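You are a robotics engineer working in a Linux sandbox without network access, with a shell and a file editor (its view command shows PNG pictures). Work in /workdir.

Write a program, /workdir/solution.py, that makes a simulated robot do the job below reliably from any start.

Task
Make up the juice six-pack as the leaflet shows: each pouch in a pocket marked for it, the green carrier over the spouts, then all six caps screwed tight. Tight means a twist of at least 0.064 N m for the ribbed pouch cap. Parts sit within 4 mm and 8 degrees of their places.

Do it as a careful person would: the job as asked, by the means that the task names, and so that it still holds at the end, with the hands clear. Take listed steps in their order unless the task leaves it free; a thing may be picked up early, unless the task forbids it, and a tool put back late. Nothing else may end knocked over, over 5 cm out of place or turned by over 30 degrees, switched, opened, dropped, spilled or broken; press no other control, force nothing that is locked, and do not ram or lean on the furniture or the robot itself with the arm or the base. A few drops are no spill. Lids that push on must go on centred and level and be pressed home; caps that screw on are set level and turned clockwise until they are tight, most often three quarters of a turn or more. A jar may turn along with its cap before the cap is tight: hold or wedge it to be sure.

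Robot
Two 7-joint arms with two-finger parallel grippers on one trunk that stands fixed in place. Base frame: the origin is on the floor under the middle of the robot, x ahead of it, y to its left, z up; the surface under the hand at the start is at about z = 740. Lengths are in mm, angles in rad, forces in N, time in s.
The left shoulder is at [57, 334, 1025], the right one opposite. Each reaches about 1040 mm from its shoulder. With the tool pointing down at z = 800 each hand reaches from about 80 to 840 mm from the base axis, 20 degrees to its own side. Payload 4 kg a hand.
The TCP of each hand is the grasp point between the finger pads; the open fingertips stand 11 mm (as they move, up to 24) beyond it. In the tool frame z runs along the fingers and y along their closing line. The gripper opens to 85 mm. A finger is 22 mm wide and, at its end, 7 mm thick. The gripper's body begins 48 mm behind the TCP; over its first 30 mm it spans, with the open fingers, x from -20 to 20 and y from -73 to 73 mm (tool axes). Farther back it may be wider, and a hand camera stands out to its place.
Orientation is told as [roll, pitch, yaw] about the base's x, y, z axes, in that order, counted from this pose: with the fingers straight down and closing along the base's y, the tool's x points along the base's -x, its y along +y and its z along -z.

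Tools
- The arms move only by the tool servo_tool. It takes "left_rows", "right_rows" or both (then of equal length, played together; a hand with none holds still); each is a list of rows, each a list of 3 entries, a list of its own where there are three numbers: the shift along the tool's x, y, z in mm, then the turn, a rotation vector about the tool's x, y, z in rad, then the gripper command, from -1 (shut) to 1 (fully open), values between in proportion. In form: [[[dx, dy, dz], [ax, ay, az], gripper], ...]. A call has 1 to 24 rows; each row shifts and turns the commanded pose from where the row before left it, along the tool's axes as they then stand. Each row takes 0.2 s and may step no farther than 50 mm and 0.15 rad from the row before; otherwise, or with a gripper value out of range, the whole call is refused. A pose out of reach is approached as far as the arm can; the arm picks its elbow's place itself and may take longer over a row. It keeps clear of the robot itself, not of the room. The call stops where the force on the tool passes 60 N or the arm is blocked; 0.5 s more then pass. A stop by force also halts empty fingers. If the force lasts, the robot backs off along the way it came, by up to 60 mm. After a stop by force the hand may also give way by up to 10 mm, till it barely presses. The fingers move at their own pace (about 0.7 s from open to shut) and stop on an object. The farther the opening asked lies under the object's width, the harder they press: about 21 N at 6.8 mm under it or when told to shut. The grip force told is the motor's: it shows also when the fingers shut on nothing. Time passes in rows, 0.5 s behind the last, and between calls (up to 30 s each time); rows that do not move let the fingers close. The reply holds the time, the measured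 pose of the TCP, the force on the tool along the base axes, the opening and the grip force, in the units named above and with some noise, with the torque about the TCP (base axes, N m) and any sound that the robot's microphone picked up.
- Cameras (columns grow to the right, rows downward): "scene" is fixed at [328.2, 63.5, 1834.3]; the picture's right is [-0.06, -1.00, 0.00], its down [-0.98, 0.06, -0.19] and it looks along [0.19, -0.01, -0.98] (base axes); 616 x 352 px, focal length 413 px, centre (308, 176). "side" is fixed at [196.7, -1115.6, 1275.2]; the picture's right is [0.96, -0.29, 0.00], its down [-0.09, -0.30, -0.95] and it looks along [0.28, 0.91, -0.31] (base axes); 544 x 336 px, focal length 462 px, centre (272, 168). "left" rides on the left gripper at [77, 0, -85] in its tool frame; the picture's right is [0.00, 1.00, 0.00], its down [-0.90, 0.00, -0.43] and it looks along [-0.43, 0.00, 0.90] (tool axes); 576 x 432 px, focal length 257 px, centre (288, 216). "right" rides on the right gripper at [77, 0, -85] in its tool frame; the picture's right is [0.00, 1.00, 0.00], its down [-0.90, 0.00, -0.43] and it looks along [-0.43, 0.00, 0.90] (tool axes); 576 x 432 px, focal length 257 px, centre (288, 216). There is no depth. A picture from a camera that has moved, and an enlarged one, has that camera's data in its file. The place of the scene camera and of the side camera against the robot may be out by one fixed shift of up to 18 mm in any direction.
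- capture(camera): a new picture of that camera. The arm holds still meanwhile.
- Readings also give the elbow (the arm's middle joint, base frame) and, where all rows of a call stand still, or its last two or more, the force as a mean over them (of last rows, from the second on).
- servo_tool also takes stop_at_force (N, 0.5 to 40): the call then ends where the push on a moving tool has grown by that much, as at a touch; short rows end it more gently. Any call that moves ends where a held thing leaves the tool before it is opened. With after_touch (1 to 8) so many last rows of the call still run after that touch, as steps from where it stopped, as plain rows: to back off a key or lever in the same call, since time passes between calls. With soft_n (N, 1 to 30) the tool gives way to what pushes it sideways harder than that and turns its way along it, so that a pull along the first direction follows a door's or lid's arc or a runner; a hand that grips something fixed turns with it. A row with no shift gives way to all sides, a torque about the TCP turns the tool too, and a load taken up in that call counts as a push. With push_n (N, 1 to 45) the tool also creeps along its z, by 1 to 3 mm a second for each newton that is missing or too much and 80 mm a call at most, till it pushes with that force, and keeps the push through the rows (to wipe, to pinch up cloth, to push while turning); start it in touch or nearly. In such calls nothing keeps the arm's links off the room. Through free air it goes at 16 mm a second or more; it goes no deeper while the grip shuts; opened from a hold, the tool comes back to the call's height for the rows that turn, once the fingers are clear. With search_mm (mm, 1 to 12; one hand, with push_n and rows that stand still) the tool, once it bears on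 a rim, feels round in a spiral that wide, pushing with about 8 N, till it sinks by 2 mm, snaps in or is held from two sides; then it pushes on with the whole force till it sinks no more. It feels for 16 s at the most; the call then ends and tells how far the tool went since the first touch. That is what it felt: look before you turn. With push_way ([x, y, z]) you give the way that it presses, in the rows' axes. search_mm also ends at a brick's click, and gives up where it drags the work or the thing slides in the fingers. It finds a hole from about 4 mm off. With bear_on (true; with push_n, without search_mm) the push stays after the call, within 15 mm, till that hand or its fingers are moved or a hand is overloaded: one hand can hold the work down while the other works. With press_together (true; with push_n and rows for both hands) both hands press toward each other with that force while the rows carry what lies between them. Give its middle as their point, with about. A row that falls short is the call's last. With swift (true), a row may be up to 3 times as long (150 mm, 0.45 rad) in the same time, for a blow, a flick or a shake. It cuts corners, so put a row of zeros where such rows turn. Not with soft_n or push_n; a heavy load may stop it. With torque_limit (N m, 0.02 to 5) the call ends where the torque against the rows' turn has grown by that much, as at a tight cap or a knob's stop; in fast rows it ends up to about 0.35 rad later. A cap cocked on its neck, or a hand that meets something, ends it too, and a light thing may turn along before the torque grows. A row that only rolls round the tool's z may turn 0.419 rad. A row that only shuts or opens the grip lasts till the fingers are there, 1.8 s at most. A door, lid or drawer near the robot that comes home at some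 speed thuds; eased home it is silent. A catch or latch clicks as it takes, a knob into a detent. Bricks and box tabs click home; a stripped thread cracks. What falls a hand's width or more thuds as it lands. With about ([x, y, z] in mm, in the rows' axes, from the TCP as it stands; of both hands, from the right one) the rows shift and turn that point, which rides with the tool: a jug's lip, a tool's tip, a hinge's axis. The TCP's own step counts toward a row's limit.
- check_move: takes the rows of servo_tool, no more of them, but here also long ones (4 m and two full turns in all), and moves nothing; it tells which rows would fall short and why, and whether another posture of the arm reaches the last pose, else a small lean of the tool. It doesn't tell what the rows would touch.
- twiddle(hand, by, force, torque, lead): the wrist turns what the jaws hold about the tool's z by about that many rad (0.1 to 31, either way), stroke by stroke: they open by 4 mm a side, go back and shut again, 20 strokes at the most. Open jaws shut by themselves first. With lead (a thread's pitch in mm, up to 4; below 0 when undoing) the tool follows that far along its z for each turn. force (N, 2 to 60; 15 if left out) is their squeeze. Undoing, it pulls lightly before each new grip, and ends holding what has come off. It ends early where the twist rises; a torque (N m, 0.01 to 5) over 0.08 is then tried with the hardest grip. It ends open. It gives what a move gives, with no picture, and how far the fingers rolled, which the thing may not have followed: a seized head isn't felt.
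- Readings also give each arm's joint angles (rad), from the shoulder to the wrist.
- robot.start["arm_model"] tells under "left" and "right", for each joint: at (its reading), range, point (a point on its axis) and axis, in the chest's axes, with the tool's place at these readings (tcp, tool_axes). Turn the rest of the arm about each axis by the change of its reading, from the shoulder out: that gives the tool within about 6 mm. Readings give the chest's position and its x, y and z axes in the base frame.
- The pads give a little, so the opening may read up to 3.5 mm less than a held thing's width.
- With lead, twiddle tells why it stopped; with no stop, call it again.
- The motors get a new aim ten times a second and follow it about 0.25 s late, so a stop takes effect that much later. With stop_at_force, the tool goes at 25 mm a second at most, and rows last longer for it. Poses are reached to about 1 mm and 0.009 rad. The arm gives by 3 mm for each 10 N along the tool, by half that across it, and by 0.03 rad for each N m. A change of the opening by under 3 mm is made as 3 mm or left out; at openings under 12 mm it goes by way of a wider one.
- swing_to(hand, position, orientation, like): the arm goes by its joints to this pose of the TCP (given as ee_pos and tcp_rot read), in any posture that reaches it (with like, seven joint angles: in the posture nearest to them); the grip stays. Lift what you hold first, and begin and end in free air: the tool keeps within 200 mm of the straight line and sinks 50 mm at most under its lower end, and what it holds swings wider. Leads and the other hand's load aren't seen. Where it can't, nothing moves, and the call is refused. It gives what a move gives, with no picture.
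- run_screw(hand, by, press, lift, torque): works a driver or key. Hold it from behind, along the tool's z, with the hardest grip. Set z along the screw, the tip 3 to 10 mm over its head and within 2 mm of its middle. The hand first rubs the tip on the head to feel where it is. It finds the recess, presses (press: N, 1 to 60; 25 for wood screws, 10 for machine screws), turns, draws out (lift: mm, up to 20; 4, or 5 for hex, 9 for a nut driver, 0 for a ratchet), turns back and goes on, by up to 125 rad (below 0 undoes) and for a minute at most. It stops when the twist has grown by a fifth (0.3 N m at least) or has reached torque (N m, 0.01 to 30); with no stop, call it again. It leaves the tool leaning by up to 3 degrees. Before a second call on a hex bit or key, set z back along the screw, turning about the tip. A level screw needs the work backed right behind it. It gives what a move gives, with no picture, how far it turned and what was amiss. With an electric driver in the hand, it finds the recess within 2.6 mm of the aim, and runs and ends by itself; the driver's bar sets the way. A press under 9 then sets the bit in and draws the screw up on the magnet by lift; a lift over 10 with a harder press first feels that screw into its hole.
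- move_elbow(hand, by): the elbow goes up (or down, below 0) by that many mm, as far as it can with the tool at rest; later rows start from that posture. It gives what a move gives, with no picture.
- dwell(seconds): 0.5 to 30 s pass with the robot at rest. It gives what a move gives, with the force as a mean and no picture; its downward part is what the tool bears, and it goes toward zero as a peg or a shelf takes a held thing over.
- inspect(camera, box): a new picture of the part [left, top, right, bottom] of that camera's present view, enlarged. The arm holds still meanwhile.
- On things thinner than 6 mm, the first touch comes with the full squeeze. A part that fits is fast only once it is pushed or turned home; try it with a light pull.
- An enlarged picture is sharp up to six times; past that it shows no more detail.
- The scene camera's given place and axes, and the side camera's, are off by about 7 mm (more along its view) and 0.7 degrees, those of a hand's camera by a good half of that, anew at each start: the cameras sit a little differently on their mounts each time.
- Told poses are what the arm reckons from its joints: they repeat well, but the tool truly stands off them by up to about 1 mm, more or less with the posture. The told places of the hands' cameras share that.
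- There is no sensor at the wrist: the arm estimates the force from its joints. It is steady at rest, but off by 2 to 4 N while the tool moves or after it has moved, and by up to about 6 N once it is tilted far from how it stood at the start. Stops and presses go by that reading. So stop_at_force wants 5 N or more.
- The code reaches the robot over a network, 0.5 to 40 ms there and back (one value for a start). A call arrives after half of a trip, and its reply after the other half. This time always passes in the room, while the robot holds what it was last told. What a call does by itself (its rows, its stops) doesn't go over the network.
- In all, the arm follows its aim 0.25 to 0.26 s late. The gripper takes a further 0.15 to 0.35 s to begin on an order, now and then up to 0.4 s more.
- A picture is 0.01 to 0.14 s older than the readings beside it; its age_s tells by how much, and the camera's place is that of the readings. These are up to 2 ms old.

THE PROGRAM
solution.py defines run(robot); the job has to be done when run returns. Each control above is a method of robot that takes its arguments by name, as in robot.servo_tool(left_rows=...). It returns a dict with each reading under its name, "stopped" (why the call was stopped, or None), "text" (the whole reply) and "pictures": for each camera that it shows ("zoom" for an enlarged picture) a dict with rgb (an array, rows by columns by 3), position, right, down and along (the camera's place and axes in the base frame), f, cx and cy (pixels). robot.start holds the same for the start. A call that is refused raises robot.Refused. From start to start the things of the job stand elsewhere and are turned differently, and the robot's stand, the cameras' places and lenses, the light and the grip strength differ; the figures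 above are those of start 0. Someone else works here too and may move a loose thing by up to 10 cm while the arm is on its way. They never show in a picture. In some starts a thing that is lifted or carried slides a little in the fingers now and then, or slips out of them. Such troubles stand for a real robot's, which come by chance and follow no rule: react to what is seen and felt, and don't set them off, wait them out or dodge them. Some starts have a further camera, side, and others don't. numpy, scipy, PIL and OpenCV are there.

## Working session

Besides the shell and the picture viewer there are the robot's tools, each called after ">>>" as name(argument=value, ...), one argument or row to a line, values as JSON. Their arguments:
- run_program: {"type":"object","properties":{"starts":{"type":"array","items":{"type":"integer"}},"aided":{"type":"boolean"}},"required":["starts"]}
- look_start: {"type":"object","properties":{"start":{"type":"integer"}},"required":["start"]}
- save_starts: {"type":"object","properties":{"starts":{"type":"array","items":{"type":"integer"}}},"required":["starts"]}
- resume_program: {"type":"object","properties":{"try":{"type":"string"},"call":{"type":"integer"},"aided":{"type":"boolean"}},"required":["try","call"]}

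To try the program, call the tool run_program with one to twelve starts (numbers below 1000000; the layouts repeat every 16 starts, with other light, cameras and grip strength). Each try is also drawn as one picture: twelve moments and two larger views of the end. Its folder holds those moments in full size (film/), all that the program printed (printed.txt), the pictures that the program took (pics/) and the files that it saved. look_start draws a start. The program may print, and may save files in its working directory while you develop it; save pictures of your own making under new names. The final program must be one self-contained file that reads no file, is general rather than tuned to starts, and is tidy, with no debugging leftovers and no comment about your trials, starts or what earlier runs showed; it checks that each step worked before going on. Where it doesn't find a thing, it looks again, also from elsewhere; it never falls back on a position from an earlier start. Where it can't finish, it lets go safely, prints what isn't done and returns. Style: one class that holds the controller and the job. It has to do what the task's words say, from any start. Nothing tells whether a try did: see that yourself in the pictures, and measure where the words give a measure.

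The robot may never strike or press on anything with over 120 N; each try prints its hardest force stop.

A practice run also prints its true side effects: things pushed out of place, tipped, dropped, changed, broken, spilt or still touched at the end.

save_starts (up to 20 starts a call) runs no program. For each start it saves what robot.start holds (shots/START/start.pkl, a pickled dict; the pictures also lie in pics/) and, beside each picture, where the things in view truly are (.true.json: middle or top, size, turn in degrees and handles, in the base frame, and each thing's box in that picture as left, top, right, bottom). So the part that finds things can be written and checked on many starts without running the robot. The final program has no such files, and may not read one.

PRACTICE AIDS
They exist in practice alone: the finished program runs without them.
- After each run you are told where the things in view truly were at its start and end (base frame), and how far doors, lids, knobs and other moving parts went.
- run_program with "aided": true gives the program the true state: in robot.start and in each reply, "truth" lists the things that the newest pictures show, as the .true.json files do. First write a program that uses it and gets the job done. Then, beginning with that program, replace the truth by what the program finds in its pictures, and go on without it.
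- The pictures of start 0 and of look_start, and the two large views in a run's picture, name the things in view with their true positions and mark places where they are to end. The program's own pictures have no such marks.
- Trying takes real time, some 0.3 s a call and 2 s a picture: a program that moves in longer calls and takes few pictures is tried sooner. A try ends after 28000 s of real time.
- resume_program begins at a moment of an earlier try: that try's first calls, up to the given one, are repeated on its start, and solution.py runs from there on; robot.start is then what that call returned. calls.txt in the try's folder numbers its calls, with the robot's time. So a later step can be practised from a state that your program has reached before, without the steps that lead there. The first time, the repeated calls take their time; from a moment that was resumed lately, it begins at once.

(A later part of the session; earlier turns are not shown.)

View /tmp/r87.png

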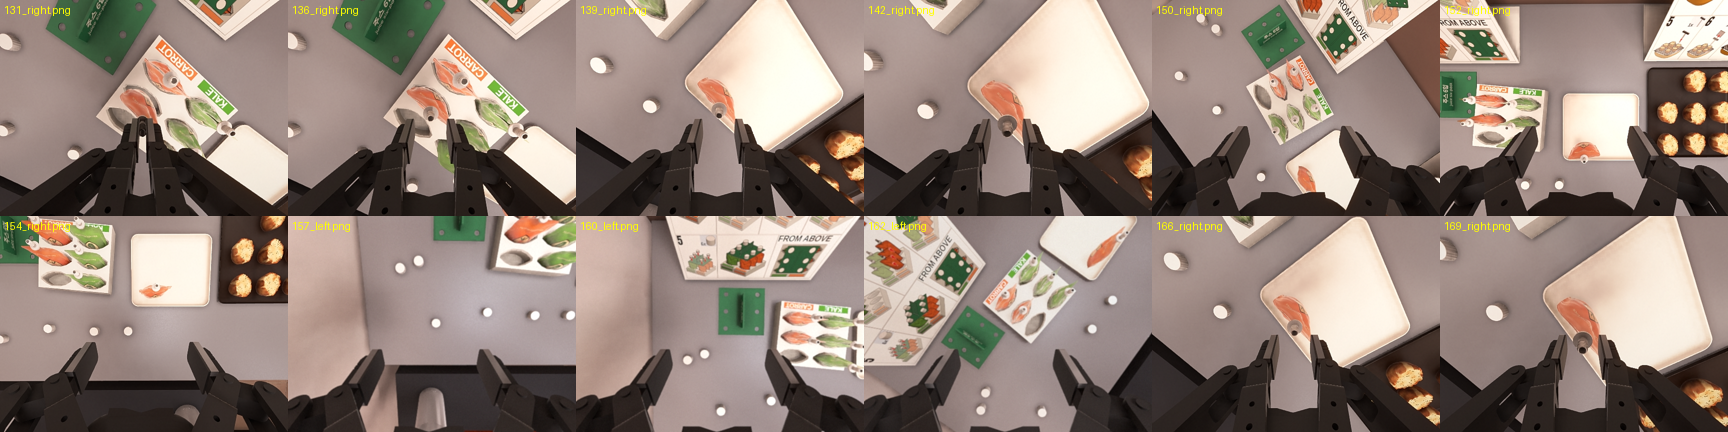

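View /tmp/r88.png

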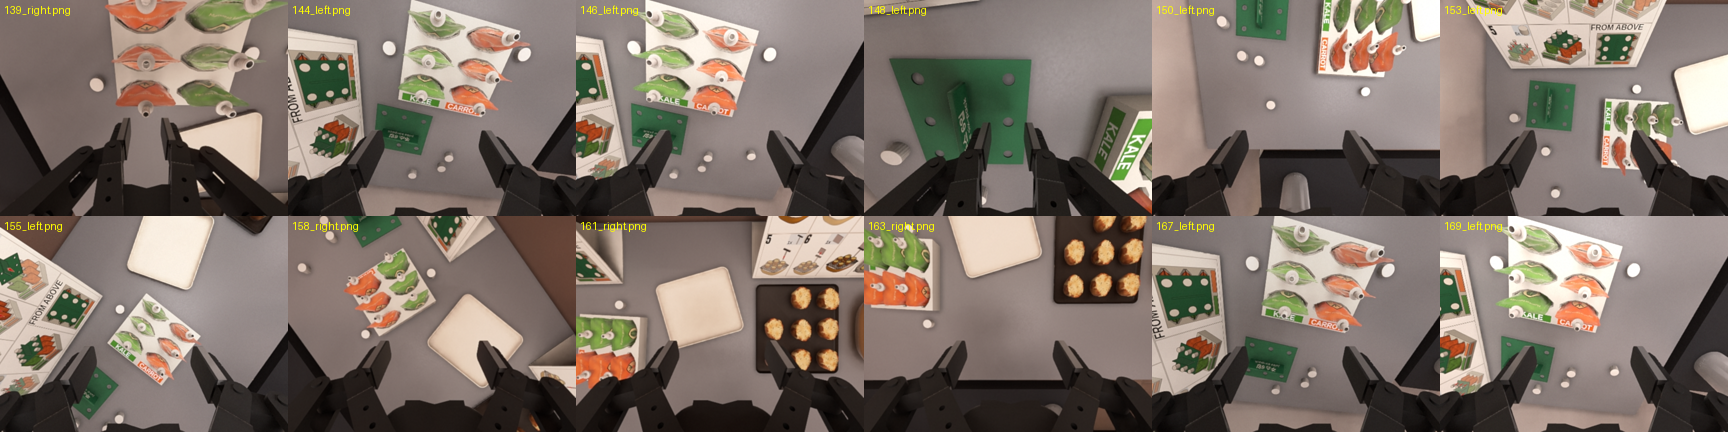

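View /tmp/r94.png

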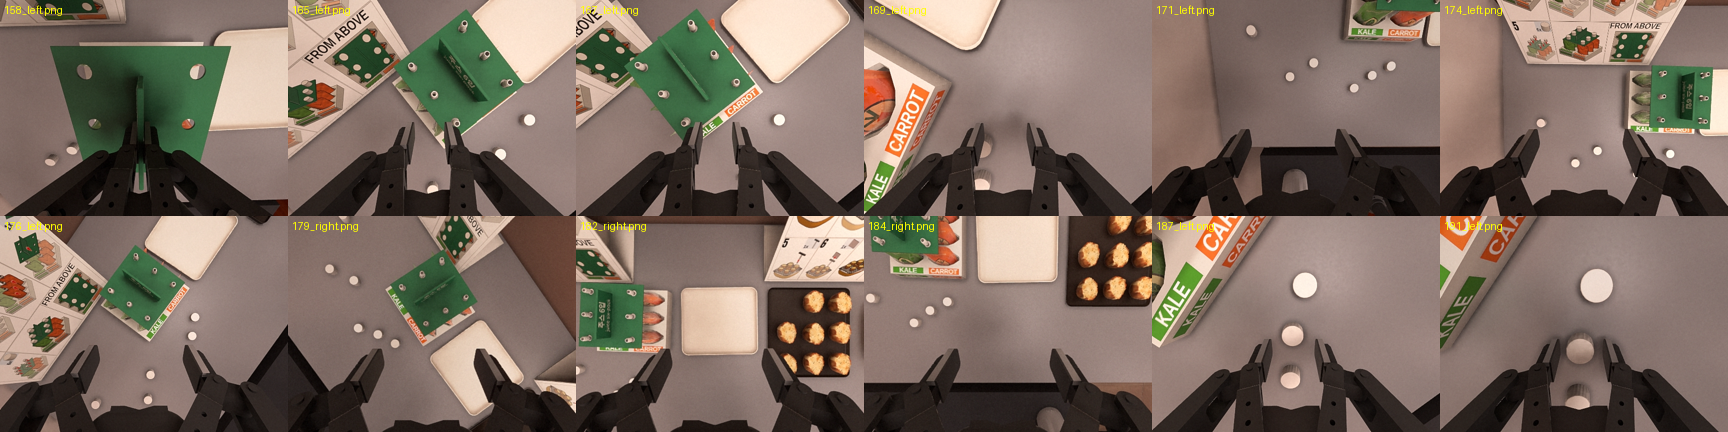

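View /tmp/r95.png

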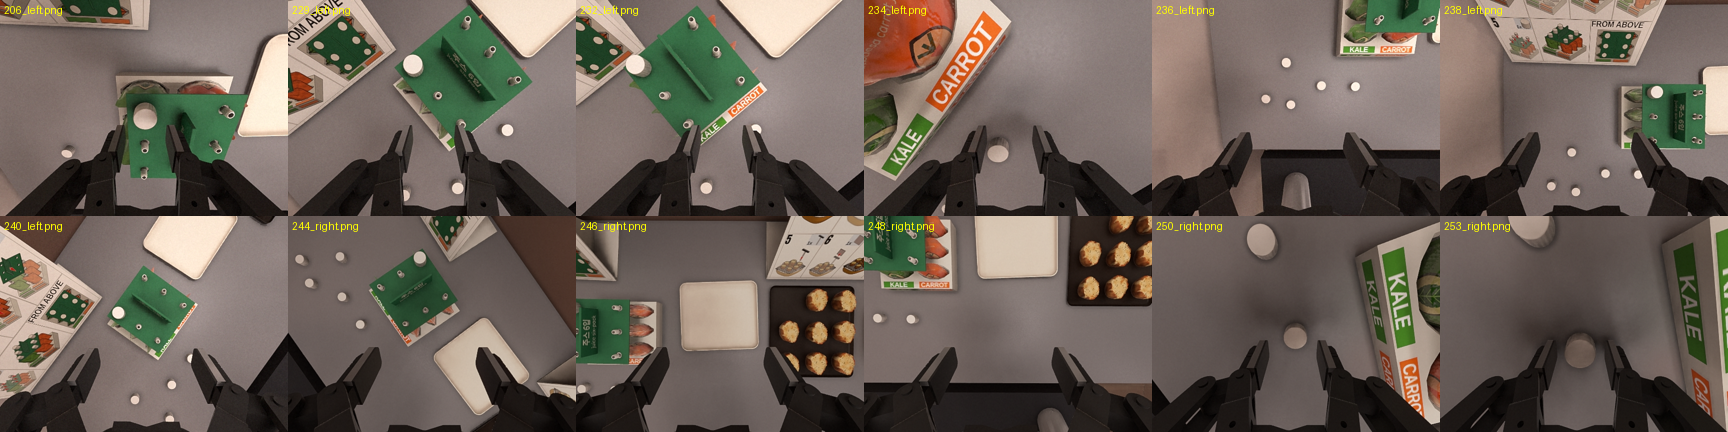

